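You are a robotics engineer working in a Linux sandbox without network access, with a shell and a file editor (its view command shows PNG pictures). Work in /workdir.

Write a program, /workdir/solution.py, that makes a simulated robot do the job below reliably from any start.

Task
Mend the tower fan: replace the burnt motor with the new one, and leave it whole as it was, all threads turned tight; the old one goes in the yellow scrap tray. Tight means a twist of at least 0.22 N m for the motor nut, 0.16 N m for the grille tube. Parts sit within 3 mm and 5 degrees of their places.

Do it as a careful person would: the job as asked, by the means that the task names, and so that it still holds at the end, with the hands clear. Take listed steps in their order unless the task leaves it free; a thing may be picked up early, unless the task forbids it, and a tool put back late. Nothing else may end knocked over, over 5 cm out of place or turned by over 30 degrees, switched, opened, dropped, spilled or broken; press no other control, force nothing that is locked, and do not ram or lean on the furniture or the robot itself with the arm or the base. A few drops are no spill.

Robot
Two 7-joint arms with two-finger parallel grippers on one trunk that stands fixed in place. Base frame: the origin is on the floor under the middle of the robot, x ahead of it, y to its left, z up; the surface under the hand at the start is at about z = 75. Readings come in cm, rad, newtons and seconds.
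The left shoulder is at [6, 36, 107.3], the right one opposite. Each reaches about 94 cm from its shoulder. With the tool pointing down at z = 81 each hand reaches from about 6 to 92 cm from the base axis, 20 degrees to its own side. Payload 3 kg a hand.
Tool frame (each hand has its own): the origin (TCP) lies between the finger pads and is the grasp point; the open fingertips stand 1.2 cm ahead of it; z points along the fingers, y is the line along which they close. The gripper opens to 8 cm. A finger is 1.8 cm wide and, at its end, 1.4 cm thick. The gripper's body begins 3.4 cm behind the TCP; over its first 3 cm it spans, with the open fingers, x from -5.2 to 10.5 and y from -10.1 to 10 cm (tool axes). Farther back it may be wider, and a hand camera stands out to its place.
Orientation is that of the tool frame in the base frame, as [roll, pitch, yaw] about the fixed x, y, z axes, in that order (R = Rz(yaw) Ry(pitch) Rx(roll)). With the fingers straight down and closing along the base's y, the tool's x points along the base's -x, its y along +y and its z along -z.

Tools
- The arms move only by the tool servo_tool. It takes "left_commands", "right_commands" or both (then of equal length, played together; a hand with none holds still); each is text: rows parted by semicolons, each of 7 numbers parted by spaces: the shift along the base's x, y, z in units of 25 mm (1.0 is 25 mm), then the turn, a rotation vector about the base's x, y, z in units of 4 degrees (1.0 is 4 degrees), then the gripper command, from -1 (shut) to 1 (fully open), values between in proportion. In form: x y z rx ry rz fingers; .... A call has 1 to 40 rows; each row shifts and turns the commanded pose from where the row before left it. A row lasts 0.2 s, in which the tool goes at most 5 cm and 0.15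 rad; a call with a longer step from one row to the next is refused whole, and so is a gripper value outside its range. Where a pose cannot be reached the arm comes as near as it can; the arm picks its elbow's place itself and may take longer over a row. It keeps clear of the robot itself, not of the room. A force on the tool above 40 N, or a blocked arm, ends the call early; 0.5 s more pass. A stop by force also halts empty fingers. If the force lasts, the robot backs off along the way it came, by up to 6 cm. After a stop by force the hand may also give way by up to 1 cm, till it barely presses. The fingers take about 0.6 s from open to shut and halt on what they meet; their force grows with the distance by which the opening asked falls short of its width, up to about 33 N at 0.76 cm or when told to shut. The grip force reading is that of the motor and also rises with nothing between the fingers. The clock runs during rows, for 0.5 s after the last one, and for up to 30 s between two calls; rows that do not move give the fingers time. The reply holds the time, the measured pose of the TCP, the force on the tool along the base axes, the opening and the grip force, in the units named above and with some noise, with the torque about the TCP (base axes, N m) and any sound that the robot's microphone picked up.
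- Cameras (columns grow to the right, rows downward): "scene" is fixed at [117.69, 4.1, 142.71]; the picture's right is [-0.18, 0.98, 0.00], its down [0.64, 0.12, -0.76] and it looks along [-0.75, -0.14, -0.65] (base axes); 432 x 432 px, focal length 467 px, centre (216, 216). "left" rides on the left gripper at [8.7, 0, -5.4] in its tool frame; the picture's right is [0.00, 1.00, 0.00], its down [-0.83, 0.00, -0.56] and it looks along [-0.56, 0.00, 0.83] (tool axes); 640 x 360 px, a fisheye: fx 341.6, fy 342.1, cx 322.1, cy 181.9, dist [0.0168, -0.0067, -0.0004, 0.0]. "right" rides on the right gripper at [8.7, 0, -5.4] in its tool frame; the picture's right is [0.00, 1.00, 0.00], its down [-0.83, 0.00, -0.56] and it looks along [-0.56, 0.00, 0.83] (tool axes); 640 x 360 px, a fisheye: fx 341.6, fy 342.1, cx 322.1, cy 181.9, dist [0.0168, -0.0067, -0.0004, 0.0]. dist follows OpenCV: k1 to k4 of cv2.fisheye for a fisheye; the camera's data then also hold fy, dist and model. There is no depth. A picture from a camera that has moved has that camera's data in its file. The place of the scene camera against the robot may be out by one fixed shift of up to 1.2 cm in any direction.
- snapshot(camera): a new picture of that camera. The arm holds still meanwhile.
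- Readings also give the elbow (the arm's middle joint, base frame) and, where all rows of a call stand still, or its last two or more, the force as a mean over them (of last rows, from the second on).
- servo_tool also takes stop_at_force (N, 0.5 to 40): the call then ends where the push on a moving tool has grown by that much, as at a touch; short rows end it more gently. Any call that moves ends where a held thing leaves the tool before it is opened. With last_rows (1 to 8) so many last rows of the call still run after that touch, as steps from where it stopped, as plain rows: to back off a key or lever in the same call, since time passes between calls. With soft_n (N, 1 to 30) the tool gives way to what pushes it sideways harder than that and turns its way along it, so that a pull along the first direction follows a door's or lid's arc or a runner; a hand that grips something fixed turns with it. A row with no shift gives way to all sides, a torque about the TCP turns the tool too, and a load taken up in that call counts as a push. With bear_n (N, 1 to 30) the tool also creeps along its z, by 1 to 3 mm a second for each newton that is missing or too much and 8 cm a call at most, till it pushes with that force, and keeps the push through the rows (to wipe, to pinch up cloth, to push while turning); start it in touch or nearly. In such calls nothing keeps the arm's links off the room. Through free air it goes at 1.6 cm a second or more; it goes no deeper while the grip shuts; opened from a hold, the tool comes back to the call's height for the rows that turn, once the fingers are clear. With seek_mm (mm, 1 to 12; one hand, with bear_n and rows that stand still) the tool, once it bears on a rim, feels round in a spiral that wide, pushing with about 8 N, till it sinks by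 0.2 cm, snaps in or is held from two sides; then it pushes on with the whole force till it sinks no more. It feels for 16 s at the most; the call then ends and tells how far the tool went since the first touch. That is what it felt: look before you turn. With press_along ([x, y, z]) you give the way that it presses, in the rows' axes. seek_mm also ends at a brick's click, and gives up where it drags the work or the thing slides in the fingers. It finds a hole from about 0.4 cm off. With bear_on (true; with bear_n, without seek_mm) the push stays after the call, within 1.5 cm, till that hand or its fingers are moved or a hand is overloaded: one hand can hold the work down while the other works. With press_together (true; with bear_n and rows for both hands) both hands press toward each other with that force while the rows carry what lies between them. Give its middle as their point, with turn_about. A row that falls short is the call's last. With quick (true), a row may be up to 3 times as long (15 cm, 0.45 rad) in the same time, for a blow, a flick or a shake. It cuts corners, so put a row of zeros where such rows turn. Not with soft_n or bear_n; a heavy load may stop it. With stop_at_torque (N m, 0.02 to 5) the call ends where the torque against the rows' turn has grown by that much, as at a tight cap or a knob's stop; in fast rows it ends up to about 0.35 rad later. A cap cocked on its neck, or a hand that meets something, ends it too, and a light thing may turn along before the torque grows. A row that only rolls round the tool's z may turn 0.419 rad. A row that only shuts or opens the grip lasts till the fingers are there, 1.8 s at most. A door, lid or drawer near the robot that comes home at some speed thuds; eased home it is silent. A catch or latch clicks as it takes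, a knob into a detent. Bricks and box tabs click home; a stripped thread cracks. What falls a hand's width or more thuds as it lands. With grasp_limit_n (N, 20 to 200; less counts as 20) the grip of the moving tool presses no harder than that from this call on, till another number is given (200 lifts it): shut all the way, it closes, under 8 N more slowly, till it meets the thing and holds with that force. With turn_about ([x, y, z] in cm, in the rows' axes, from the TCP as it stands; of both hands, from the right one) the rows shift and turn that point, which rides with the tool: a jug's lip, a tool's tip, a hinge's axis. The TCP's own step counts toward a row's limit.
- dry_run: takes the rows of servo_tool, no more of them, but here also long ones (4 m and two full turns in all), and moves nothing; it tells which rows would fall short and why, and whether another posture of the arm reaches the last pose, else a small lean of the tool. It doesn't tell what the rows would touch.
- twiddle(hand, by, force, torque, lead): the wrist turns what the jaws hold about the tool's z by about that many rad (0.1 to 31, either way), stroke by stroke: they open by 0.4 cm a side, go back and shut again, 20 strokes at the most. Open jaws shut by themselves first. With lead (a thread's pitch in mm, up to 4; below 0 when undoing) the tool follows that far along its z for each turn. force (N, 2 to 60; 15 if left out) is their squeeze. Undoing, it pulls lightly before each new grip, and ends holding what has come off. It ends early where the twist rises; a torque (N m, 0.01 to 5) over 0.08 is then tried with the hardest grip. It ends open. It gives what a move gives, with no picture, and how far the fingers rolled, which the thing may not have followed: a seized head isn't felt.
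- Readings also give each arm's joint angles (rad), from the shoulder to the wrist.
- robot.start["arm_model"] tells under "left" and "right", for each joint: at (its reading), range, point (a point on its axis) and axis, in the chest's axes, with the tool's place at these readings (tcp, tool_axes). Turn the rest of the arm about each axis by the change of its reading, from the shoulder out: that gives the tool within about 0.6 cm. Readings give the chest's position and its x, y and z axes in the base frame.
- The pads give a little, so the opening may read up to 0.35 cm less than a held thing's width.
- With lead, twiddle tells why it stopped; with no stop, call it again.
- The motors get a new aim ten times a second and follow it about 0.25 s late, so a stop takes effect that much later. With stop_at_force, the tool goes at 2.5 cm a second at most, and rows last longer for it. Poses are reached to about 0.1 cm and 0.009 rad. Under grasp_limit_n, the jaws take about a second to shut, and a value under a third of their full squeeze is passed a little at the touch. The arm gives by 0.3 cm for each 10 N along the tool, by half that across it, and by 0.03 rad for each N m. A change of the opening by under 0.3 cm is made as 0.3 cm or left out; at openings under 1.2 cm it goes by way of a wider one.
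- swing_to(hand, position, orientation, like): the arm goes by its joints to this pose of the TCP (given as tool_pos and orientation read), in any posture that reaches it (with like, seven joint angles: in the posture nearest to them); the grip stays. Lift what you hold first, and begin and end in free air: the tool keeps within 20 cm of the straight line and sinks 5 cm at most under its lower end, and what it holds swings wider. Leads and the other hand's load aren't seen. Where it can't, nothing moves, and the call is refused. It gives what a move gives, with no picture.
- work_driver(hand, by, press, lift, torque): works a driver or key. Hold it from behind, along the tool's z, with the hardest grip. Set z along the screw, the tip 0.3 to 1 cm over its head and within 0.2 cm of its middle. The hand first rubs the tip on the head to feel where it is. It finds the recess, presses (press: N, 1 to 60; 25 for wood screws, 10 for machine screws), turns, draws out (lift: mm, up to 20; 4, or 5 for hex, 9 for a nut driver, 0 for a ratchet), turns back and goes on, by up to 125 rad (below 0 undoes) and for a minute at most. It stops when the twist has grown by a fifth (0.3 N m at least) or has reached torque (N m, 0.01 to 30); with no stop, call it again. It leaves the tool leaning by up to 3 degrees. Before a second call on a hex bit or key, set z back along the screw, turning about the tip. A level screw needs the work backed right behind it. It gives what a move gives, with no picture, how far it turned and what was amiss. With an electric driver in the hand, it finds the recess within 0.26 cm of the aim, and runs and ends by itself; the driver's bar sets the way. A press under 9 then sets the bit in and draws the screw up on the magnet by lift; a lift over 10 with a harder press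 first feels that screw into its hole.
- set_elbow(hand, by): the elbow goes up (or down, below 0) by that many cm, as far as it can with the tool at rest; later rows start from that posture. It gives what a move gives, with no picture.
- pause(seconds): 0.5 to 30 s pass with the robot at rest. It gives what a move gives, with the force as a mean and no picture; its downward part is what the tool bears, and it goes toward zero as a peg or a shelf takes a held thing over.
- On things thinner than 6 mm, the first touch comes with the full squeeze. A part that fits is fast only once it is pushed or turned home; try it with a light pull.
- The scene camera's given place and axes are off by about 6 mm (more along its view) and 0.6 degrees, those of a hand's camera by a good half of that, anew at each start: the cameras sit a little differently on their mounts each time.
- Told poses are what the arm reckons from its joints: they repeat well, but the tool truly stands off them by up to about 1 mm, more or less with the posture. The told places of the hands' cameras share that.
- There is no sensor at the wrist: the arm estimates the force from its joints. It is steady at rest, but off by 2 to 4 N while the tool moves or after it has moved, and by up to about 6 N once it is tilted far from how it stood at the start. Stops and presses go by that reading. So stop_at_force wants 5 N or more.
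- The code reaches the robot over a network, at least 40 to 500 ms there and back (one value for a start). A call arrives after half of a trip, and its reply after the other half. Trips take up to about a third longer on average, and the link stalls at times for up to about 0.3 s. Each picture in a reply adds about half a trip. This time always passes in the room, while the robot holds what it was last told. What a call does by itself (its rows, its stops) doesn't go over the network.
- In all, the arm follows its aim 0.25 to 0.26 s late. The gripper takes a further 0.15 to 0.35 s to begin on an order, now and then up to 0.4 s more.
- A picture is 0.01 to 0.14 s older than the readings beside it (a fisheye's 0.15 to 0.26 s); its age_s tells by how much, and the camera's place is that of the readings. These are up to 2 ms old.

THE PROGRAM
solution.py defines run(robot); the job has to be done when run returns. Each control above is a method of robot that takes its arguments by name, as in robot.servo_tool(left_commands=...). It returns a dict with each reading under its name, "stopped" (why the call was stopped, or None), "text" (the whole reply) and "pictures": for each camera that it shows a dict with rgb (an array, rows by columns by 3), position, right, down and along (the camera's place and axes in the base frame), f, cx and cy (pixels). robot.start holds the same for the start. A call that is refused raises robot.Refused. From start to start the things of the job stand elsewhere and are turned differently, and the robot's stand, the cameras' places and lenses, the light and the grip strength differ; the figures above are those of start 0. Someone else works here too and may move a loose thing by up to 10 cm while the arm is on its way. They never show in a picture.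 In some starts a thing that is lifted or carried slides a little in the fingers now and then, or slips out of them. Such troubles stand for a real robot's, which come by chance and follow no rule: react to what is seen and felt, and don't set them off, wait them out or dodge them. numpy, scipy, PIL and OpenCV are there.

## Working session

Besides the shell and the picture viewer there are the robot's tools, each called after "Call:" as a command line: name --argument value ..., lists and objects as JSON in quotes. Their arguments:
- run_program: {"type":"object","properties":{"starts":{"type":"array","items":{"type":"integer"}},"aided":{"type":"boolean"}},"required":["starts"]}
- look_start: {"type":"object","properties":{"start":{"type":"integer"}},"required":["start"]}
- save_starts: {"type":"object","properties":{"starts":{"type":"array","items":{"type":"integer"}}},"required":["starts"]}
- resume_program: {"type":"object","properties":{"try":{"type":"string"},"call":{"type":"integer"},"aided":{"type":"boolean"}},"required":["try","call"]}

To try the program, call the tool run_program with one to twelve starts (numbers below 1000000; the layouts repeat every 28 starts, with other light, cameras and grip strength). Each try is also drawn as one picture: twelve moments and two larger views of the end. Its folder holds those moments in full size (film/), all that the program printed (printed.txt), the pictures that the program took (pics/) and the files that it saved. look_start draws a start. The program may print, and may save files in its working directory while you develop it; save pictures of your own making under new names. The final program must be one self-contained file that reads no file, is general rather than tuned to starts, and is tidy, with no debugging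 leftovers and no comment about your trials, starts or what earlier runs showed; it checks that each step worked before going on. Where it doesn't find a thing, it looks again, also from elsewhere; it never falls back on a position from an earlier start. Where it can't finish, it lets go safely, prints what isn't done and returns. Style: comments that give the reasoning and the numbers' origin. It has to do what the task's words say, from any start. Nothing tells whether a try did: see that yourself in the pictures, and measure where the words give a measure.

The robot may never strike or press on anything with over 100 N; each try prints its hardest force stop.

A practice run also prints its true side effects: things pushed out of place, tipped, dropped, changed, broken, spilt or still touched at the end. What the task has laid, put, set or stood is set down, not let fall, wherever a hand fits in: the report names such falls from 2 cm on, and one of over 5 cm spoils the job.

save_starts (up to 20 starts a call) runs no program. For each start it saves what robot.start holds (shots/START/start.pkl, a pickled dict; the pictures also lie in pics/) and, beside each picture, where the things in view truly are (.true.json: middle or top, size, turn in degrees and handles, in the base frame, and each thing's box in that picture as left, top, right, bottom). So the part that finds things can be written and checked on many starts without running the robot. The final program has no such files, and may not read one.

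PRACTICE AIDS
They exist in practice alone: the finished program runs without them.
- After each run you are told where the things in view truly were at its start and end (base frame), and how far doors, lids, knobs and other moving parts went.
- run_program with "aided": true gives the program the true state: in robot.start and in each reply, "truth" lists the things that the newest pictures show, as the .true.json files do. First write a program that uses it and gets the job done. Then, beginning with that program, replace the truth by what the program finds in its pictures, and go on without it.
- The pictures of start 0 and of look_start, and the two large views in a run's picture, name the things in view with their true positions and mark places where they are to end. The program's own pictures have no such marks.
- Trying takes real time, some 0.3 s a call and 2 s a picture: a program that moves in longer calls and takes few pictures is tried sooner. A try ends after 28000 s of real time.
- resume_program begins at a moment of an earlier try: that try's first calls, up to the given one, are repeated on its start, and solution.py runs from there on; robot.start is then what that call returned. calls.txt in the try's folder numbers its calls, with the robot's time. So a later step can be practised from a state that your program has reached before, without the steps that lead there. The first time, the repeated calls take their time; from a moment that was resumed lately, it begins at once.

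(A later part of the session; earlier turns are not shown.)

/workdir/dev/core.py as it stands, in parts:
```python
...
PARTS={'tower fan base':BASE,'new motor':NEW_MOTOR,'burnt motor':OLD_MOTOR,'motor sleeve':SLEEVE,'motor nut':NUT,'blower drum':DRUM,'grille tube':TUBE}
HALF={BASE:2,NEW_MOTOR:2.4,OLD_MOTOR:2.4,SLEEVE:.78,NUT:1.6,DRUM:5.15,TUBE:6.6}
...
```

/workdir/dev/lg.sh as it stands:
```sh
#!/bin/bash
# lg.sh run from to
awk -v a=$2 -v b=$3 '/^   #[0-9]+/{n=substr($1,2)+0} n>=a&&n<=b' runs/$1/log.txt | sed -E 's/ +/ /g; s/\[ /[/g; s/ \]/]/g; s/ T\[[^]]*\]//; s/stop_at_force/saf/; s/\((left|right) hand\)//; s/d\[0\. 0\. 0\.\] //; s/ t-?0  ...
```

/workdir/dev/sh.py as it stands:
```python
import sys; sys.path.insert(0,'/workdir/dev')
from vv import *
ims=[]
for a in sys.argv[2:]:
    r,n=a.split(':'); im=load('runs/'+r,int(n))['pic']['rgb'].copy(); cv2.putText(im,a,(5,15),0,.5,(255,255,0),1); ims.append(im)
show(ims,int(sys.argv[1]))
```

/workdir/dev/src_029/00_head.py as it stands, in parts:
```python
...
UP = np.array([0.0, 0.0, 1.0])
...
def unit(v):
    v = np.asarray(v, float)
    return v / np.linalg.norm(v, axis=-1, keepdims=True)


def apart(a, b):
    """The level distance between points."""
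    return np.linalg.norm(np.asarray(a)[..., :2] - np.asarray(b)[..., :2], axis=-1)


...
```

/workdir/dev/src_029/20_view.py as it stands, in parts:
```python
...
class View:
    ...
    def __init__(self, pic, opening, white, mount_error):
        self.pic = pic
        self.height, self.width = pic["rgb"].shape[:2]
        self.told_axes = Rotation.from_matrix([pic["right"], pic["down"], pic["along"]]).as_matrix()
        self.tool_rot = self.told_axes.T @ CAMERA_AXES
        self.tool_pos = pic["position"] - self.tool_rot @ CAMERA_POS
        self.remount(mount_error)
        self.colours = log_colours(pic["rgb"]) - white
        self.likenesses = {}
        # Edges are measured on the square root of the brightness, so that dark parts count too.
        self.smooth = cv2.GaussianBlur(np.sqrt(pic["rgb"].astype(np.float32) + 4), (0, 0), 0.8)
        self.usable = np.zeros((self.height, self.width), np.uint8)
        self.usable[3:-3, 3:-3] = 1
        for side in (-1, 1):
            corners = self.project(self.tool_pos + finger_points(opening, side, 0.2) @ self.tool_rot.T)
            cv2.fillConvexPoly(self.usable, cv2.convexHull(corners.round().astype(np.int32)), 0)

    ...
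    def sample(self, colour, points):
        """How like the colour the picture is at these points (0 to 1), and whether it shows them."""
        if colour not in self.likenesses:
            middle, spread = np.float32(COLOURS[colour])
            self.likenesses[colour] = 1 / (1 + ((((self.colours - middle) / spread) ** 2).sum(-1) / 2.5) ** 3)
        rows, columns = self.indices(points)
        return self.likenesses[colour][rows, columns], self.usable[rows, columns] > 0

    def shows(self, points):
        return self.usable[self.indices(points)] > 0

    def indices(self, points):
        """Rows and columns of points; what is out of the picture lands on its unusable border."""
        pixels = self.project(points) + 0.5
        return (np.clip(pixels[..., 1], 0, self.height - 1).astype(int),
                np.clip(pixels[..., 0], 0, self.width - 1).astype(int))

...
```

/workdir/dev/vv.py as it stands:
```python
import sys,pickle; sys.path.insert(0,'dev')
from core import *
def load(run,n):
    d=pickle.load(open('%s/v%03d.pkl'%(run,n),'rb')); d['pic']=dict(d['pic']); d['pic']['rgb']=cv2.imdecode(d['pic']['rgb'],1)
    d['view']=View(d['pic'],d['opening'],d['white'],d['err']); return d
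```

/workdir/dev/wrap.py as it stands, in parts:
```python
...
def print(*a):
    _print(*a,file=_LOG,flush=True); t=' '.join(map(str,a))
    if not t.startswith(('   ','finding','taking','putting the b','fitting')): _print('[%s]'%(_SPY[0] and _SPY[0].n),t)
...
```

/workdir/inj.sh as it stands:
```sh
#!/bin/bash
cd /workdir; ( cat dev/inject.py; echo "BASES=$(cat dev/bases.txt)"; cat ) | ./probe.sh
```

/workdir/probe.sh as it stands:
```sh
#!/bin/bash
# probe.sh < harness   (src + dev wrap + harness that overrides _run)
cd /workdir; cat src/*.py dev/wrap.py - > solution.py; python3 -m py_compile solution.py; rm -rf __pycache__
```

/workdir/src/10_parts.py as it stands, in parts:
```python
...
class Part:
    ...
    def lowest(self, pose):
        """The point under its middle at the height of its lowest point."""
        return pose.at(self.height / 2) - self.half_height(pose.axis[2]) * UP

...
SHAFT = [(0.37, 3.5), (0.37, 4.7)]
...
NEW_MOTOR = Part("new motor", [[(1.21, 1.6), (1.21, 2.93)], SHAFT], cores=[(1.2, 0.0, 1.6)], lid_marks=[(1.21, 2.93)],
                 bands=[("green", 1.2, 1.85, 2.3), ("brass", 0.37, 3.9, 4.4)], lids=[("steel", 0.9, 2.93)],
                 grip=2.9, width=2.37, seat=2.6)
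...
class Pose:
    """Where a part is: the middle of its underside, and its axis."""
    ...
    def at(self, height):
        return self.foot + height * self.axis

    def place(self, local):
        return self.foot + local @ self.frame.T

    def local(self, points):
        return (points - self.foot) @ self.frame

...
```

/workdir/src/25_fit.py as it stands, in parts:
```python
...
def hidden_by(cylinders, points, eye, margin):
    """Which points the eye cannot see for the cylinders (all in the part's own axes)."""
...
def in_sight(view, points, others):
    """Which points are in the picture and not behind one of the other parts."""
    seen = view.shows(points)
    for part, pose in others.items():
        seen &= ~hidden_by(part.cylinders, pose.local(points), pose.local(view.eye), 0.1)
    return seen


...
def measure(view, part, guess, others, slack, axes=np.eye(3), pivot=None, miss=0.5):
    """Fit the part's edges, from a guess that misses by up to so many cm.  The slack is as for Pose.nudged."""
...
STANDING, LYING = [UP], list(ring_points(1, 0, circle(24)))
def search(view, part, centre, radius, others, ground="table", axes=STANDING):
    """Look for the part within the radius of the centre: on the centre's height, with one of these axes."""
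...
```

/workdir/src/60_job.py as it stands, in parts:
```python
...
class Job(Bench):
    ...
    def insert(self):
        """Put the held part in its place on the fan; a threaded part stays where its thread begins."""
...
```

View /workdir/v/a.png

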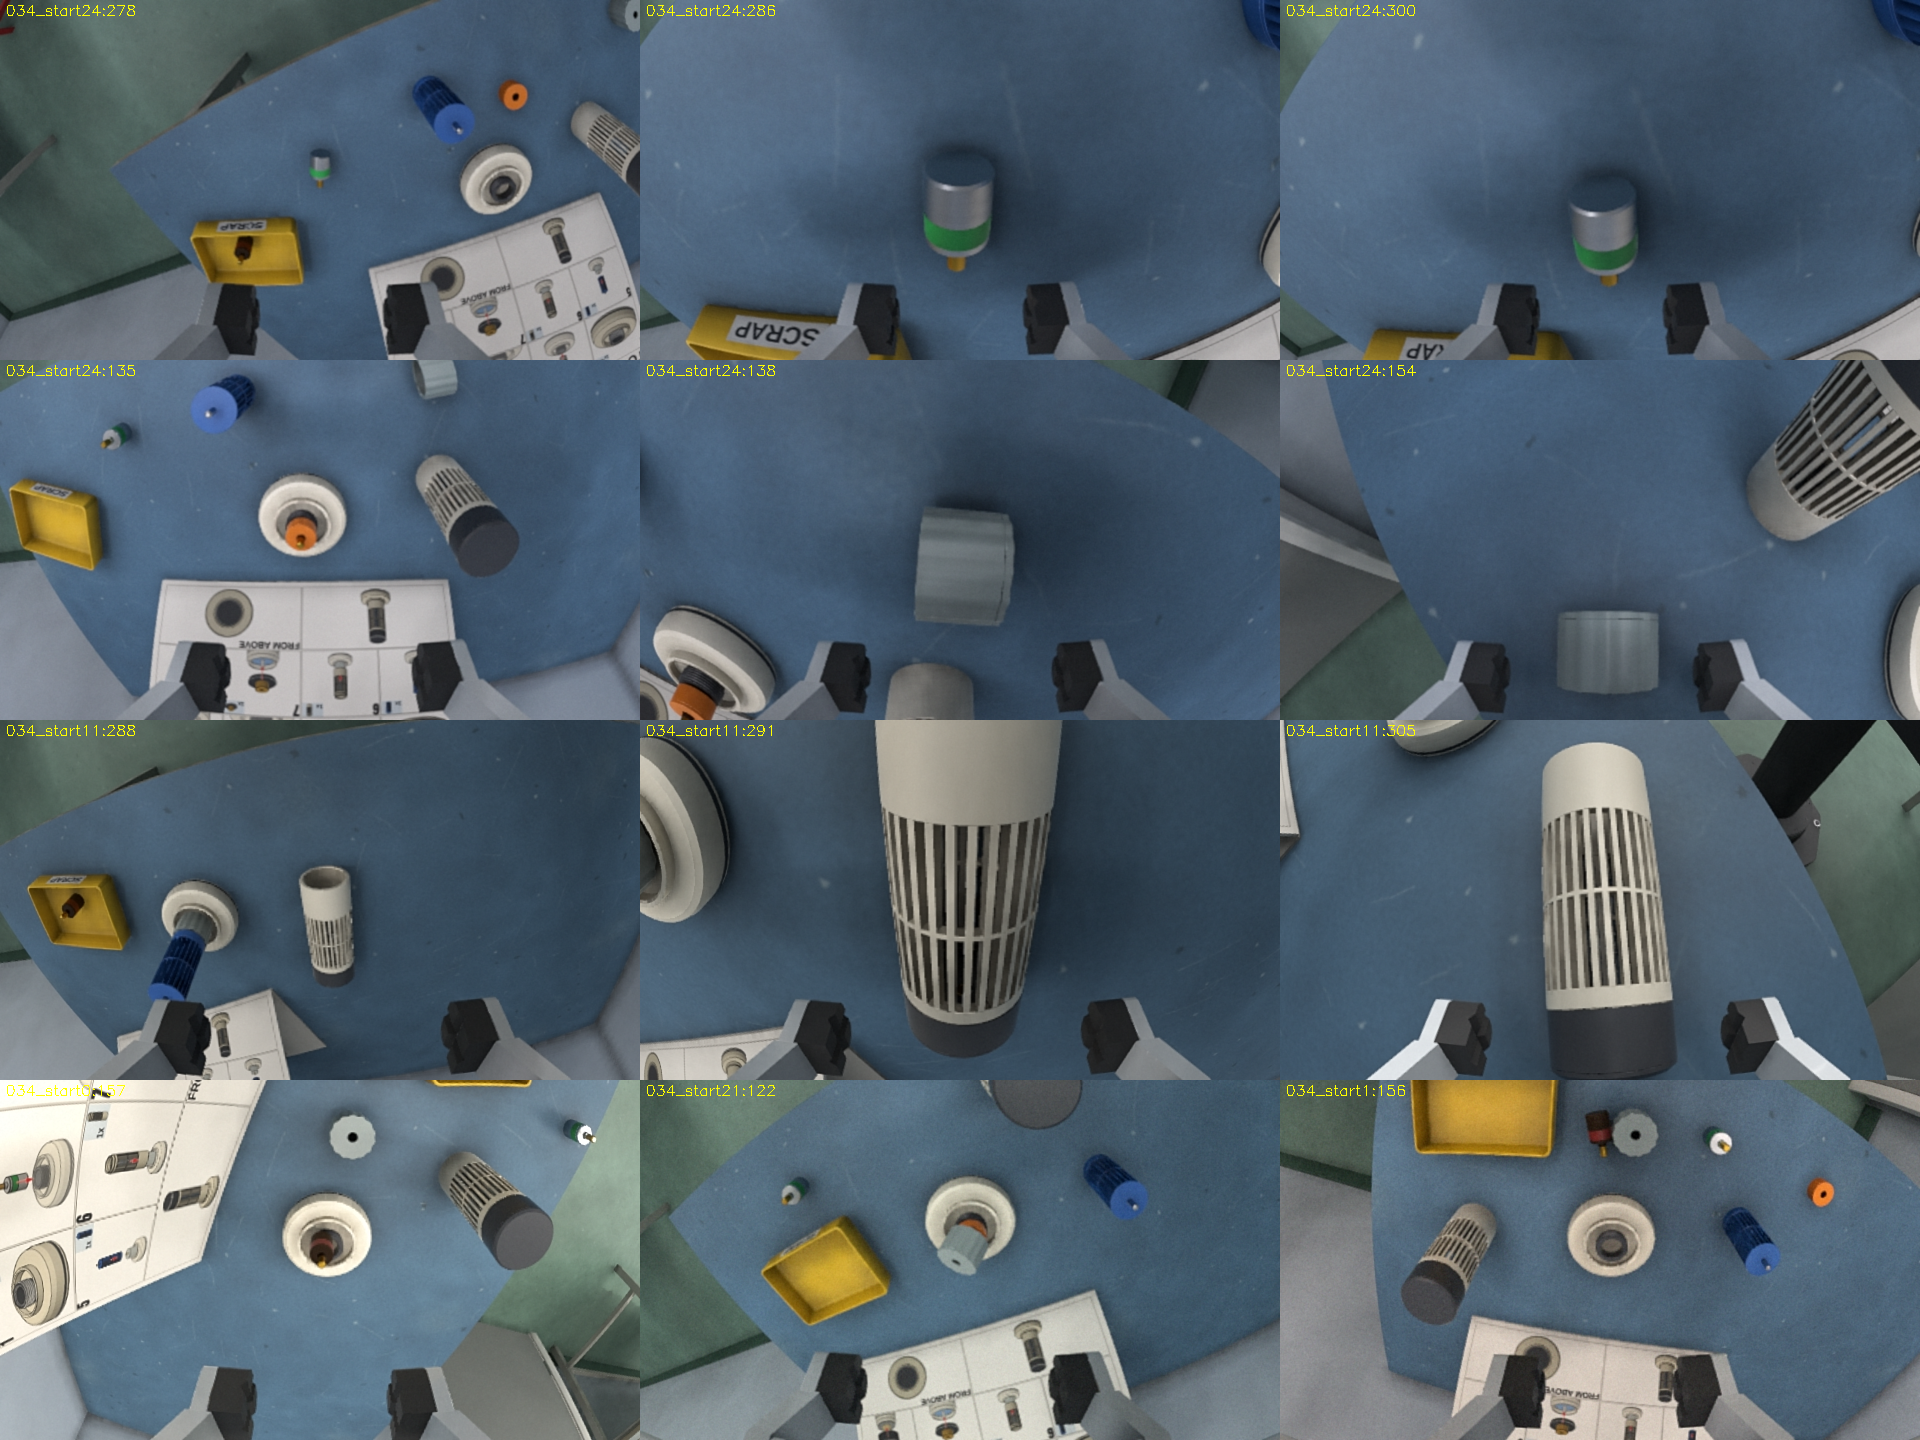

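```bash
cd /workdir
cat > dev/lyset.py <<'E'
import sys; sys.path.insert(0,'/workdir/dev')
from vv import *
BY={p.name:p for p in PARTS.values()}
def lying(pattern='runs/03[4-9]*'):
    for f in sorted(glob.glob(pattern+'/v*.pkl')):
        raw=pickle.load(open(f,'rb'))
        for t in raw['truth']:
            if t['name'] in PARTS and 'centre' in t and (t.get('tilt') or 0)>75 and 75<t['centre'][2]<78.1:
                part=PARTS[t['name']]
                if raw['held'] and raw['held'][0]==part.name: continue
                run,n=f.rsplit('/',1)[0],int(f[-7:-4]); d=load(run,n)
                h=np.radians(t['yaw']-90); axis=np.array([np.cos(h),np.sin(h),0])
                others={BY[k]:Pose(*q) for k,q in d['loose'].items() if k!=part.name}
                yield run[5:]+':%d'%n,d,part,Pose(np.array(t['centre'])-HALF[part]*axis,axis),others,t
if __name__=='__main__':
    for name,d,part,pose,others,t in lying():
        v=d['view']; s=measure(v,part,pose,others,(.3,.3,0,0,0,3),pivot=pose.at(part.height/2),miss=.3)
        out=[]
        for colour,points,normals in part.patches:
            w=s.pose.place(points); eye=s.pose.local(v.eye)
            seen=((unit(eye-points)*normals).sum(-1)>.2)&in_sight(v,w,others)&~hidden_by(part.cylinders,points+.25*normals,eye,0)
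            if seen.any(): out.append('%s %.2f %s'%(colour,v.sample(colour,w)[0][seen].mean(),np.median(v.colours[v.indices(w[seen])],0)))
        print(name,part.name,'tilt',t['tilt'],'dist %.0f'%np.linalg.norm(v.eye-pose.foot),'e%.2f c%.2f'%(s.edges,s.colours),'|'.join(out))
E
python3 dev/lyset.py | cut -c1-230
```

```text
034_start1:156 burnt motor tilt 90 dist 37 e0.47 c0.52 soot 0.13 [ 0.09 -0.05 -0.52]|red 0.91 [ 0.96 -0.24 -1.03]|burnt 0.53 [ 0.78 -0.41 -1.43]
034_start11:288 grille tube tilt 90 dist 38 e0.95 c0.89 cream 0.94 [ 0.31 -0.26  0.84]|cream 0.96 [ 0.3  -0.26  0.71]|dark 0.78 [ 0.21 -0.11 -0.28]
034_start11:291 grille tube tilt 90 dist 11 e0.98 c0.94 cream 0.90 [ 0.32 -0.28  0.64]|cream 0.99 [ 0.3  -0.26  0.48]|dark 0.93 [ 0.22 -0.12 -0.46]
034_start11:305 grille tube tilt 90 dist 20 e1.00 c0.93 cream 0.92 [ 0.31 -0.27  0.84]|cream 0.92 [ 0.31 -0.27  0.8 ]|dark 0.93 [ 0.23 -0.11 -0.34]
034_start11:307 grille tube tilt 90 dist 38 e0.93 c0.93 cream 0.92 [ 0.31 -0.27  0.88]|cream 0.95 [ 0.31 -0.26  0.81]|dark 0.91 [ 0.22 -0.1  -0.27]
034_start11:311 grille tube tilt 90 dist 20 e0.97 c0.91 cream 0.92 [ 0.31 -0.26  0.87]|cream 0.91 [ 0.31 -0.27  0.85]|dark 0.91 [ 0.22 -0.11 -0.3 ]
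034_start11:313 grille tube tilt 90 dist 38 e0.97 c0.96 cream 0.93 [ 0.31 -0.27  0.79]|cream 0.96 [ 0.31 -0.26  0.75]|dark 0.99 [ 0.21 -0.11 -0.37]
034_start11:317 grille tube tilt 90 dist 20 e0.97 c0.93 cream 0.93 [ 0.31 -0.27  0.79]|cream 0.93 [ 0.31 -0.27  0.76]|dark 0.92 [ 0.22 -0.1  -0.38]
034_start11:319 grille tube tilt 90 dist 38 e0.93 c0.95 cream 0.94 [ 0.31 -0.27  0.75]|cream 0.96 [ 0.31 -0.26  0.7 ]|dark 0.95 [ 0.22 -0.11 -0.41]
034_start11:323 grille tube tilt 90 dist 20 e0.96 c0.94 cream 0.94 [ 0.31 -0.26  0.76]|cream 0.93 [ 0.31 -0.27  0.74]|dark 0.94 [ 0.22 -0.1  -0.41]
034_start11:325 grille tube tilt 90 dist 38 e0.97 c0.95 cream 0.93 [ 0.31 -0.27  0.8 ]|cream 0.95 [ 0.31 -0.26  0.76]|dark 0.97 [ 0.21 -0.11 -0.34]
034_start11:329 grille tube tilt 90 dist 20 e1.00 c0.92 cream 0.92 [ 0.31 -0.26  0.86]|cream 0.92 [ 0.31 -0.27  0.83]|dark 0.93 [ 0.22 -0.11 -0.32]
034_start11:331 grille tube tilt 90 dist 38 e0.96 c0.95 cream 0.92 [ 0.31 -0.27  0.84]|cream 0.96 [ 0.31 -0.26  0.77]|dark 0.97 [ 0.22 -0.1  -0.3 ]
034_start11:335 grille tube tilt 90 dist 20 e0.96 c0.93 cream 0.93 [ 0.31 -0.26  0.81]|cream 0.92 [ 0.31 -0.27  0.78]|dark 0.95 [ 0.22 -0.11 -0.4 ]
034_start11:337 grille tube tilt 90 dist 38 e0.98 c0.95 cream 0.94 [ 0.31 -0.27  0.76]|cream 0.96 [ 0.31 -0.27  0.71]|dark 0.96 [ 0.23 -0.1  -0.41]
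034_start11:341 grille tube tilt 90 dist 20 e0.97 c0.91 cream 0.92 [ 0.31 -0.27  0.88]|cream 0.91 [ 0.31 -0.27  0.86]|dark 0.91 [ 0.23 -0.11 -0.3 ]
034_start11:343 grille tube tilt 90 dist 38 e0.95 c0.95 cream 0.93 [ 0.31 -0.27  0.81]|cream 0.96 [ 0.31 -0.27  0.77]|dark 0.96 [ 0.22 -0.11 -0.31]
034_start13:154 burnt motor tilt 90 dist 46 e0.88 c0.61 soot 0.61 [ 0.46 -0.34 -0.92]|red 0.70 [ 1.04 -0.25 -0.4 ]|burnt 0.53 [ 0.43 -0.27 -1.61]
034_start13:157 burnt motor tilt 90 dist 15 e0.97 c0.70 soot 0.89 [ 0.51 -0.42 -1.23]|red 0.89 [ 0.99 -0.18 -0.76]|burnt 0.31 [ 0.47 -0.37 -2.36]
034_start13:171 burnt motor tilt 90 dist 14 e0.96 c0.62 soot 0.94 [ 0.54 -0.56 -1.25]|red 0.87 [ 0.97 -0.34 -0.76]|burnt 0.05 [ 0.91 -1.28 -2.2 ]
034_start13:175 burnt motor tilt 90 dist 31 e0.00 c0.00 
034_start13:180 burnt motor tilt 90 dist 30 e0.00 c0.00 
034_start13:190 new motor tilt 90 dist 43 e0.72 c0.42 green 0.70 [-0.31 -0.44 -0.1 ]|brass 0.11 [ 0.21 -0.13  0.19]|steel 0.46 [ 0.1  -0.18  0.07]
034_start13:190 burnt motor tilt 90 dist 53 e0.81 c0.83 soot 0.77 [ 0.61 -0.93 -1.01]|red 0.89 [ 1.06 -0.71 -0.61]
034_start13:193 new motor tilt 90 dist 15 e0.60 c0.55 green 0.64 [-0.33 -0.43 -0.38]|brass 0.07 [ 0.1  -0.08 -0.16]|steel 0.93 [ 0.2  -0.12  0.05]
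034_start13:193 burnt motor tilt 90 dist 32 e0.00 c0.00 
034_start13:198 burnt motor tilt 90 dist 32 e0.00 c0.00 
034_start13:200 burnt motor tilt 90 dist 39 e0.25 c0.01 soot 0.05 [ 0.48 -1.36 -0.03]
034_start13:202 burnt motor tilt 90 dist 48 e0.00 c0.00 
034_start13:209 new motor tilt 90 dist 15 e0.74 c0.31 green 0.50 [-0.1  -0.39 -0.16]|brass 0.11 [ 0.27 -0.17  0.72]
034_start13:209 burnt motor tilt 90 dist 53 e0.00 c0.00 
034_start13:214 burnt motor tilt 90 dist 52 e0.00 c0.00 
034_start13:216 burnt motor tilt 90 dist 53 e0.00 c0.00 
034_start13:223 burnt motor tilt 90 dist 57 e0.00 c0.00 
034_start13:228 burnt motor tilt 90 dist 56 e0.00 c0.00 
034_start13:230 burnt motor tilt 90 dist 61 e0.00 c0.00 
034_start13:232 burnt motor tilt 90 dist 29 e0.61 c0.49 soot 0.30 [ 0.49 -0.98 -0.16]|red 0.68 [ 1.02 -0.43 -0.43]
034_start13:238 burnt motor tilt 90 dist 30 e0.62 c0.59 soot 0.46 [ 0.52 -0.81 -0.75]|red 0.73 [ 1.06 -0.43 -0.47]
034_start13:241 burnt motor tilt 90 dist 40 e0.00 c0.00 
034_start13:246 burnt motor tilt 90 dist 40 e0.00 c0.00 
034_start13:248 burnt motor tilt 90 dist 42 e0.00 c0.00 
034_start13:250 burnt motor tilt 90 dist 30 e0.62 c0.60 soot 0.50 [ 0.54 -0.68 -0.74]|red 0.69 [ 1.07 -0.43 -0.4 ]
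034_start13:258 burnt motor tilt 90 dist 30 e0.60 c0.66 soot 0.56 [ 0.53 -0.77 -0.86]|red 0.75 [ 1.11 -0.39 -0.54]
034_start13:261 burnt motor tilt 90 dist 24 e0.69 c0.52 soot 0.42 [ 0.5  -0.66 -0.48]|red 0.62 [ 1.   -0.74 -0.32]
034_start13:266 burnt motor tilt 90 dist 23 e0.26 c0.29 soot 0.18 [ 0.48 -0.58 -0.13]|red 0.41 [ 0.5  -1.11 -0.16]
034_start13:268 burnt motor tilt 90 dist 26 e0.84 c0.83 soot 0.80 [ 0.56 -0.77 -1.  ]|red 0.86 [ 1.06 -0.43 -0.85]
034_start13:270 burnt motor tilt 90 dist 30 e0.72 c0.60 soot 0.48 [ 0.54 -0.79 -0.68]|red 0.73 [ 1.06 -0.4  -0.35]
034_start13:278 burnt motor tilt 90 dist 30 e0.61 c0.54 soot 0.47 [ 0.53 -0.76 -0.7 ]|red 0.62 [ 1.05 -0.34 -0.36]
034_start13:281 burnt motor tilt 90 dist 30 e0.63 c0.57 soot 0.47 [ 0.54 -0.82 -0.75]|red 0.68 [ 1.06 -0.49 -0.38]
034_start13:318 burnt motor tilt 90 dist 31 e0.75 c0.41 red 0.92 [ 0.88 -1.48 -1.23]
034_start13:321 burnt motor tilt 90 dist 26 e0.80 c0.79 soot 0.85 [ 0.59 -0.54 -0.94]|red 0.73 [ 1.12 -0.37 -0.36]
034_start13:326 burnt motor tilt 90 dist 23 e0.14 c0.01 soot 0.01 [-0.27  0.34 -0.62]|red 0.01 [-0.08  0.25 -0.58]
034_start13:328 burnt motor tilt 90 dist 28 e0.48 c0.00 soot 0.00 [-0.76  0.54 -1.61]|red 0.00 [-0.72  0.52 -1.65]
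034_start13:330 burnt motor tilt 90 dist 33 e0.79 c0.75 soot 0.66 [ 0.55 -0.8  -0.78]|red 0.84 [ 1.08 -0.57 -0.54]
034_start13:336 burnt motor tilt 90 dist 35 e0.76 c0.77 soot 0.76 [ 0.61 -0.85 -0.96]|red 0.78 [ 1.08 -0.56 -0.49]
034_start13:339 burnt motor tilt 90 dist 46 e0.46 c0.53 soot 0.50 [ 0.54 -1.13 -0.69]|red 0.57 [ 0.86 -0.27 -0.5 ]
034_start13:344 burnt motor tilt 90 dist 45 e0.28 c0.03 soot 0.02 [ 0.27 -0.22  0.18]|red 0.04 [ 0.38 -0.54  0.14]
034_start13:346 burnt motor tilt 90 dist 54 e0.78 c0.80 soot 0.78 [ 0.61 -0.92 -1.07]|red 0.83 [ 1.07 -0.55 -0.65]
034_start13:348 burnt motor tilt 90 dist 44 e0.82 c0.90 soot 0.91 [ 0.63 -0.73 -0.99]|red 0.88 [ 1.09 -0.54 -0.57]
034_start13:356 burnt motor tilt 90 dist 36 e0.77 c0.78 soot 0.76 [ 0.59 -0.79 -0.96]|red 0.80 [ 1.11 -0.57 -0.46]
034_start13:359 burnt motor tilt 90 dist 36 e0.73 c0.84 soot 0.80 [ 0.6  -0.86 -1.  ]|red 0.88 [ 1.09 -0.56 -0.54]
034_start13:390 burnt motor tilt 90 dist 35 e0.91 c0.74 soot 0.74 [ 0.57 -0.81 -0.97]|red 0.75 [ 1.02 -0.61 -0.4 ]
034_start19:201 new motor tilt 90 dist 40 e0.64 c0.84 green 0.91 [-0.47 -0.67 -0.  ]|brass 0.77 [ 0.39 -0.58 -0.14]
034_start19:204 new motor tilt 90 dist 12 e0.65 c0.79 green 0.98 [-0.59 -0.72 -0.34]|brass 0.59 [ 0.34 -0.35  0.03]
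034_start19:206 new motor tilt 90 dist 40 e0.65 c0.57 green 0.53 [-0.13 -0.38  0.03]|brass 0.60 [ 0.31 -0.38  0.04]
034_start19:210 new motor tilt 90 dist 12 e0.63 c0.76 green 0.93 [-0.62 -0.74 -0.27]|brass 0.60 [ 0.36 -0.43  0.02]
034_start19:221 new motor tilt 90 dist 40 e0.66 c0.59 green 0.57 [-0.27 -0.43 -0.07]|brass 0.62 [ 0.32 -0.37 -0.08]
034_start19:224 new motor tilt 90 dist 15 e0.69 c0.69 green 0.54 [-0.2  -0.46 -0.34]|brass 0.83 [ 0.39 -0.66 -0.35]
034_start24:135 motor nut tilt 90 dist 36 e0.87 c0.97 grey 0.97 [ 0.18 -0.19  0.3 ]
034_start24:138 motor nut tilt 90 dist 13 e0.98 c0.99 grey 0.99 [ 0.19 -0.19 -0.09]
034_start24:154 motor nut tilt 90 dist 16 e0.79 c1.00 grey 1.00 [ 0.18 -0.17  0.01]
034_start24:156 motor nut tilt 90 dist 38 e0.87 c0.96 grey 0.96 [ 0.2  -0.19  0.38]
034_start24:160 motor nut tilt 90 dist 13 e0.91 c1.00 grey 1.00 [ 0.17 -0.18 -0.07]
034_start24:176 motor nut tilt 90 dist 16 e0.80 c1.00 grey 1.00 [ 0.18 -0.17 -0.07]
034_start24:181 motor nut tilt 90 dist 13 e0.54 c0.99 grey 0.99 [ 0.18 -0.18  0.05]
034_start24:196 motor nut tilt 90 dist 16 e0.58 c0.98 grey 0.98 [ 0.18 -0.17  0.02]
034_start24:278 new motor tilt 90 dist 40 e0.74 c0.59 green 0.63 [-0.24 -0.49 -0.08]|brass 0.56 [ 0.28 -0.38 -0.05]
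034_start24:281 new motor tilt 90 dist 12 e0.57 c0.45 green 0.57 [-0.17 -0.43 -0.36]|brass 0.33 [ 0.09 -0.52 -0.21]
034_start24:286 new motor tilt 90 dist 11 e0.57 c0.78 green 0.94 [-0.49 -0.72 -0.41]|brass 0.62 [ 0.38 -0.48 -0.06]
034_start24:288 new motor tilt 90 dist 38 e0.68 c0.63 green 0.59 [-0.24 -0.49 -0.  ]|brass 0.66 [ 0.35 -0.4  -0.05]
034_start24:292 new motor tilt 90 dist 12 e0.60 c0.43 green 0.55 [-0.13 -0.41 -0.35]|brass 0.30 [ 0.05 -0.49 -0.25]
034_start24:294 new motor tilt 90 dist 40 e0.76 c0.55 green 0.54 [-0.14 -0.43  0.09]|brass 0.56 [ 0.31 -0.38  0.08]
034_start24:296 new motor tilt 90 dist 37 e0.57 c0.60 green 0.57 [-0.2  -0.37 -0.07]|brass 0.63 [ 0.36 -0.44 -0.04]
034_start24:300 new motor tilt 90 dist 12 e0.56 c0.46 green 0.54 [-0.13 -0.42 -0.25]|brass 0.37 [ 0.14 -0.58 -0.25]
034_start24:302 new motor tilt 90 dist 40 e0.71 c0.58 green 0.58 [-0.16 -0.46 -0.06]|brass 0.59 [ 0.31 -0.39 -0.02]
034_start24:304 new motor tilt 90 dist 37 e0.49 c0.63 green 0.62 [-0.27 -0.43 -0.13]|brass 0.65 [ 0.33 -0.4  -0.05]
034_start24:308 new motor tilt 90 dist 12 e0.62 c0.45 green 0.55 [-0.17 -0.45 -0.32]|brass 0.35 [ 0.14 -0.56 -0.28]
034_start24:322 new motor tilt 90 dist 15 e0.74 c0.97 green 0.98 [-0.78 -0.81 -0.56]|brass 0.97 [ 0.51 -1.11 -0.75]
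034_start25:290 blower drum tilt 79 dist 45 e0.41 c0.67 blue 0.47 [-0.05  0.14 -0.2 ]|blue 0.79 [-0.21  0.33 -0.51]|pale blue 0.76 [-0.22  0.32 -0.32]
034_start25:293 blower drum tilt 79 dist 16 e0.54 c0.65 blue 0.49 [-0.05  0.32 -1.18]|blue 0.81 [-0.26  0.36 -1.19]|pale blue 0.63 [-0.19  0.33 -0.63]
034_start25:309 blower drum tilt 90 dist 15 e0.70 c0.51 blue 0.31 [ 0.04  0.07 -0.35]|blue 0.72 [-0.11  0.3  -0.51]
034_start27:185 new motor tilt 90 dist 40 e0.70 c0.85 green 0.94 [-0.52 -0.66 -0.19]|brass 0.77 [ 0.32 -0.44 -0.31]
034_start27:188 new motor tilt 90 dist 12 e0.62 c0.82 green 1.00 [-0.6  -0.69 -0.65]|brass 0.65 [ 0.31 -0.35 -0.29]
034_start27:204 new motor tilt 90 dist 15 e0.77 c0.69 green 0.53 [-0.2  -0.45 -0.47]|brass 0.84 [ 0.37 -0.67 -0.83]
034_start5:331 blower drum tilt 90 dist 46 e0.61 c0.63 blue 0.50 [-0.11  0.15 -0.17]|blue 0.96 [-0.39  0.4  -0.6 ]|pale blue 0.44 [-0.34  0.36 -0.24]
034_start5:334 blower drum tilt 90 dist 18 e0.46 c0.70 blue 0.60 [-0.15  0.31 -0.68]|blue 0.91 [-0.24  0.33 -0.55]|pale blue 0.58 [-0.3   0.34 -0.43]
034_start5:348 blower drum tilt 90 dist 16 e0.52 c0.66 blue 0.70 [-0.16  0.32 -0.6 ]|blue 0.62 [-0.07  0.25 -0.23]
```

```bash
cd /workdir; cat > dev/t12.py <<'E'
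import sys; sys.path.insert(0,'/workdir/dev')
from lyset import *
import core
L=[x for x in lying() if x[2] is NEW_MOTOR]
S=[]
for f in sorted(glob.glob('runs/028*/v*.pkl')+glob.glob('runs/034*/v*.pkl')):
    raw=pickle.load(open(f,'rb'))
    for t in raw['truth']:
        if t['name']=='new motor' and not t.get('tilt') and abs(t['centre'][2]-77.4)<.1 and not(raw['held'] and raw['held'][0]=='new motor') and np.any(raw['err']):
            p=np.array(t['centre'])-2.4*UP
            if np.linalg.norm(raw['pic']['position']-p)<19:
                d=load(f.rsplit('/',1)[0],int(f[-7:-4]))
                if d['view'].shows(np.array([p,p+4.7*UP])).all(): S.append((f,d,Pose(p),{BY[k]:Pose(*q) for k,q in d['loose'].items() if k!='new motor'}))
print(len(L),len(S))
full=[[(1.21,0),(1.21,2.93)],SHAFT]
V={'old':NEW_MOTOR,
 'marks+slots':replace(NEW_MOTOR,bodies=full,cores=[],wall_marks=[(1.21,1.6),(1.21,2.55)],slots=(-1,1.55)),
 'marks1+slots':replace(NEW_MOTOR,bodies=full,cores=[],wall_marks=[(1.21,1.6)],slots=(-1,1.55)),
 'marks full':replace(NEW_MOTOR,bodies=full,cores=[],wall_marks=[(1.21,1.6),(1.21,2.55)]),
 'marks full nolid':replace(NEW_MOTOR,bodies=full,cores=[],wall_marks=[(1.21,1.6),(1.21,2.55)],lid_marks=[])}
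for k,part in V.items():
    R=[]
    for name,d,_,pose,others,t in L:
        s=search(d['view'],part,part.lowest(pose)*[1,1,0]+[.3,-.2,75],1.5,others,'table',LYING)
        R.append([np.nan]*5 if not s else [s.edges,s.colours,abs((s.pose.at(2.4)-pose.at(2.4))@pose.axis),abs(np.cross(s.pose.at(2.4)-pose.at(2.4),pose.axis)[2]),np.degrees(np.arccos(min(1,s.pose.axis@pose.axis)))])
    R=np.array(R); print(k,'LYING miss',np.isnan(R[:,0]).sum(),'mean',np.nanmean(R,0),'min',np.nanmin(R[:,:2],0),'max',np.nanmax(R[:,2:],0))
    R=[]
    for f,d,pose,others in S:
        s=search(d['view'],part,pose.foot+[.3,-.2,0],1.5,others)
        R.append([np.nan]*3 if not s else [s.edges,s.colours,apart(s.pose.foot,pose.foot)])
    R=np.array(R); print('   STANDING miss',np.isnan(R[:,0]).sum(),'mean',np.nanmean(R,0),'min',np.nanmin(R[:,:2],0),'max',np.nanmax(R[:,2]))
E
python3 dev/t12.py
```

```text
24 37
old LYING miss 2 mean [ 0.71  0.83  0.15  0.1  25.6 ] min [0.59 0.53] max [  0.37   0.23 179.65]
   STANDING miss 0 mean [0.96 0.96 0.14] min [0.65 0.88] max 0.3802181014067119
marks+slots LYING miss 0 mean [ 0.89  0.88  0.14  0.09 23.2 ] min [0.83 0.8 ] max [  0.36   0.24 179.94]
   STANDING miss 0 mean [0.95 0.96 0.14] min [0.69 0.87] max 0.41097522456903945
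marks1+slots LYING miss 0 mean [ 0.86  0.87  0.14  0.09 23.24] min [0.8  0.77] max [  0.37   0.23 179.99]
   STANDING miss 0 mean [0.96 0.96 0.14] min [0.66 0.88] max 0.3775190458641199
marks full LYING miss 0 mean [ 0.83  0.87  0.14  0.1  23.09] min [0.72 0.77] max [  0.37   0.23 179.9 ]
   STANDING miss 0 mean [0.9  0.96 0.14] min [0.68 0.88] max 0.3962650791520569
marks full nolid LYING miss 0 mean [ 0.83  0.87  0.14  0.1  23.09] min [0.72 0.77] max [  0.37   0.23 179.9 ]
   STANDING miss 0 mean [0.87 0.96 0.13] min [0.7  0.87] max 0.3855342592764701
```

```bash
cd /workdir; python3 dev/sh.py 3 034_start24:{156,160,176,181,186,196} 034_start25:{290,293,309} 034_start5:{331,334,348}; dev/lg.sh 034_start25 283 318 150
```

```text
 #283 508s(1) l n5 -> [47.87 -2.14 86.67] y-42.2 l25.3 F[2.3 0.2 0.4] w5.19 
INJECTED drop of blower drum (0, 4, 0, 25)
 truth [('blower drum', [49.9, -6.2, 77.9], 79)]
 #285 510s(1) l n1 -> [47.87 -2.14 86.67] y-42.2 l25.3 F[2.3 0.2 0.4] w0.00 
again: it slipped out of the fingers
 #286 510s(1) l n1 -> [47.87 -2.14 86.67] y-42.2 l25.3 F[2.3 0.2 0.4] w0.00 
 #287 512s(1) l n1 -> [47.87 -2.14 86.67] y-42.2 l25.3 F[2.2 0.2 0.4] w5.84 
 #288 513s(1) l n4 d[0. 0. 1.73] -> [47.9 -2.12 88.35] y-42.2 l25.4 F[2.1 -0.4 -1.4] w5.84 
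 #289 516s(2) l n13 d[-9.84 8.91 17.65] -> [38.03 6.79 106.02] y-42.5 l-0.3 F[0.7 -0.7 -0.5] w5.84 
 #290 look 
 sight base [70.99 11.19 75.] e1.00 c0.95 err[0.09 0.09 0.] tilt0 yaw-168.0
 #291 518s(1) l n1 -> [38.05 6.78 106.01] y-42.5 l-0.3 F[0.8 -0.7 -0.6] w5.84 
 #292 522s(3) l n16 d[11.96 -13.09 -23.85] t-13 -> [50.01 -6.33 82.15] y-55.7 l0.1 F[2. -0.6 -1.1] w5.84 
 #293 look 
 sight blower drum [47.11 -2.19 77.03] e0.64 c0.90 err[0.04 -0.3 -0.87] tilt79 yaw-153.0
 #294 524s(1) l n3 d[-0.07 -0.18 0.01] t-1 -> [49.92 -6.48 82.14] y-56.5 l-0.1 F[1.1 -1.7 -1.] w5.84 
 #295 527s(2) l n12 d[0.02 -0.03 -5.11] -> [49.92 -6.46 77.04] y-56.5 l-0.1 F[1.7 -1. 1.7] w5.84 saf=8 
 #296 529s(2) l n1 -> [49.92 -6.46 77.05] y-56.5 l-0.1 F[1.8 -1. 1.7] w3.95 
 #297 531s(2) l n7 d[0. 0. 1.6] -> [49.94 -6.51 78.71] y-56.5 l-0.1 F[1.2 -1.3 -0.3] w3.95 saf=15 
 #298 look 
 held blower drum slide 0.00 best other e0.37 c0.64 nominal err[0.14 -0.16 -1.] tilt79 yaw-154.0
 #299 533s(2) l n6 d[0. 0. 4.] -> [49.95 -6.44 82.69] y-56.5 l0.2 F[1. -1.5 -1.5] w3.95 
 #300 look 
 held blower drum slide 0.00 best other e0.40 c0.63 nominal err[0.15 -0.19 -0.91] tilt79 yaw-154.0
 #301 539s(6) l n24 d[-1.98 8.41 -4.03] t108 -> [48. 1.9 78.69] y50.7 l-0.4 F[1.5 -1.1 -1.1] w3.95 
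 #302 look 
 held blower drum slide 0.00 best other e0.41 c0.63 nominal err[0.21 0.35 -0.92] tilt79 yaw-47.0
 #303 540s(2) l n3 d[0. 0. -0.91] -> [47.98 1.88 77.75] y50.7 l-0.4 F[1.3 -0.3 -1.2] w3.95 saf=8 
 #304 542s(2) l n13 d[0. 0. -1.37] -> [47.98 1.91 77.08] y50.7 l-0.4 F[0.9 -1.5 0.3] w3.95 saf=5 stopped in row 8 : FORCE
 #305 543s(1) l n1 -> [47.98 1.91 77.08] y51.2 l-0.4 F[0.8 -1.6 0.9] w5.75 
 #306 545s(2) l n7 d[0. 0. 5.08] -> [47.99 1.92 82.16] y51.2 l-0.4 F[1.3 -0.8 -1.1] w5.75 
 #307 546s(1) l n1 -> [47.99 1.92 82.15] y51.2 l-0.4 F[1.3 -0.8 -1.1] w5.75 
 #308 549s(2) l n11 d[1.57 1.92 0.01] t-1 -> [49.54 3.78 82.23] y50.7 l50.0 F[1.8 -2. -0.5] w5.75 
 #309 look 
 sight blower drum [44.25 -2.59 77.03] e0.71 c0.61 err[-0.12 0.07 -0.07] tilt90 yaw-38.0
 #310 551s(1) l n3 d[-0.81 -0.23 -0.07] t3 -> [48.75 3.56 82.12] y53.8 l50.3 F[1.6 -1.9 -1.9] w5.75 
 #311 554s(2) l n12 d[-0.02 -0.01 -5.09] -> [48.79 3.56 77.04] y53.8 l50.3 F[-0.4 -2.1 0.7] w5.75 saf=8 
 #312 555s(2) l n1 -> [48.79 3.56 77.05] y53.8 l50.3 F[-0.3 -2.1 0.7] w3.98 
 #313 557s(3) l n7 d[0. 0. 1.6] -> [48.78 3.55 78.64] y53.8 l50.3 F[0.6 -2.6 -2.] w3.98 saf=15 
 #314 look 
 held blower drum slide 0.00 best other e0.89 c0.67 nominal err[-0.02 0.1 -0.05] tilt90 yaw-36.0
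 #315 560s(4) l n8 d[0. 0. 6.61] -> [48.77 3.59 85.24] y53.8 l50.3 F[0.8 -1. -2.9] w3.98 
 #316 look 
 held blower drum slide 0.00 best other e0.88 c0.65 nominal err[-0.03 0.14 -0.06] tilt90 yaw-36.0
 #317 565s(8) l n19 d[-2.78 -3.6 -0.99] t-6 -> [46. -0.06 84.28] y48.3 l-39.7 F[-0.2 -1.4 -0.2] w3.98 
 #318 look 
 held blower drum slide 0.00 best other e0.80 c0.82 nominal err[-0.05 0.17 -0.] tilt1 yaw-79.0
```

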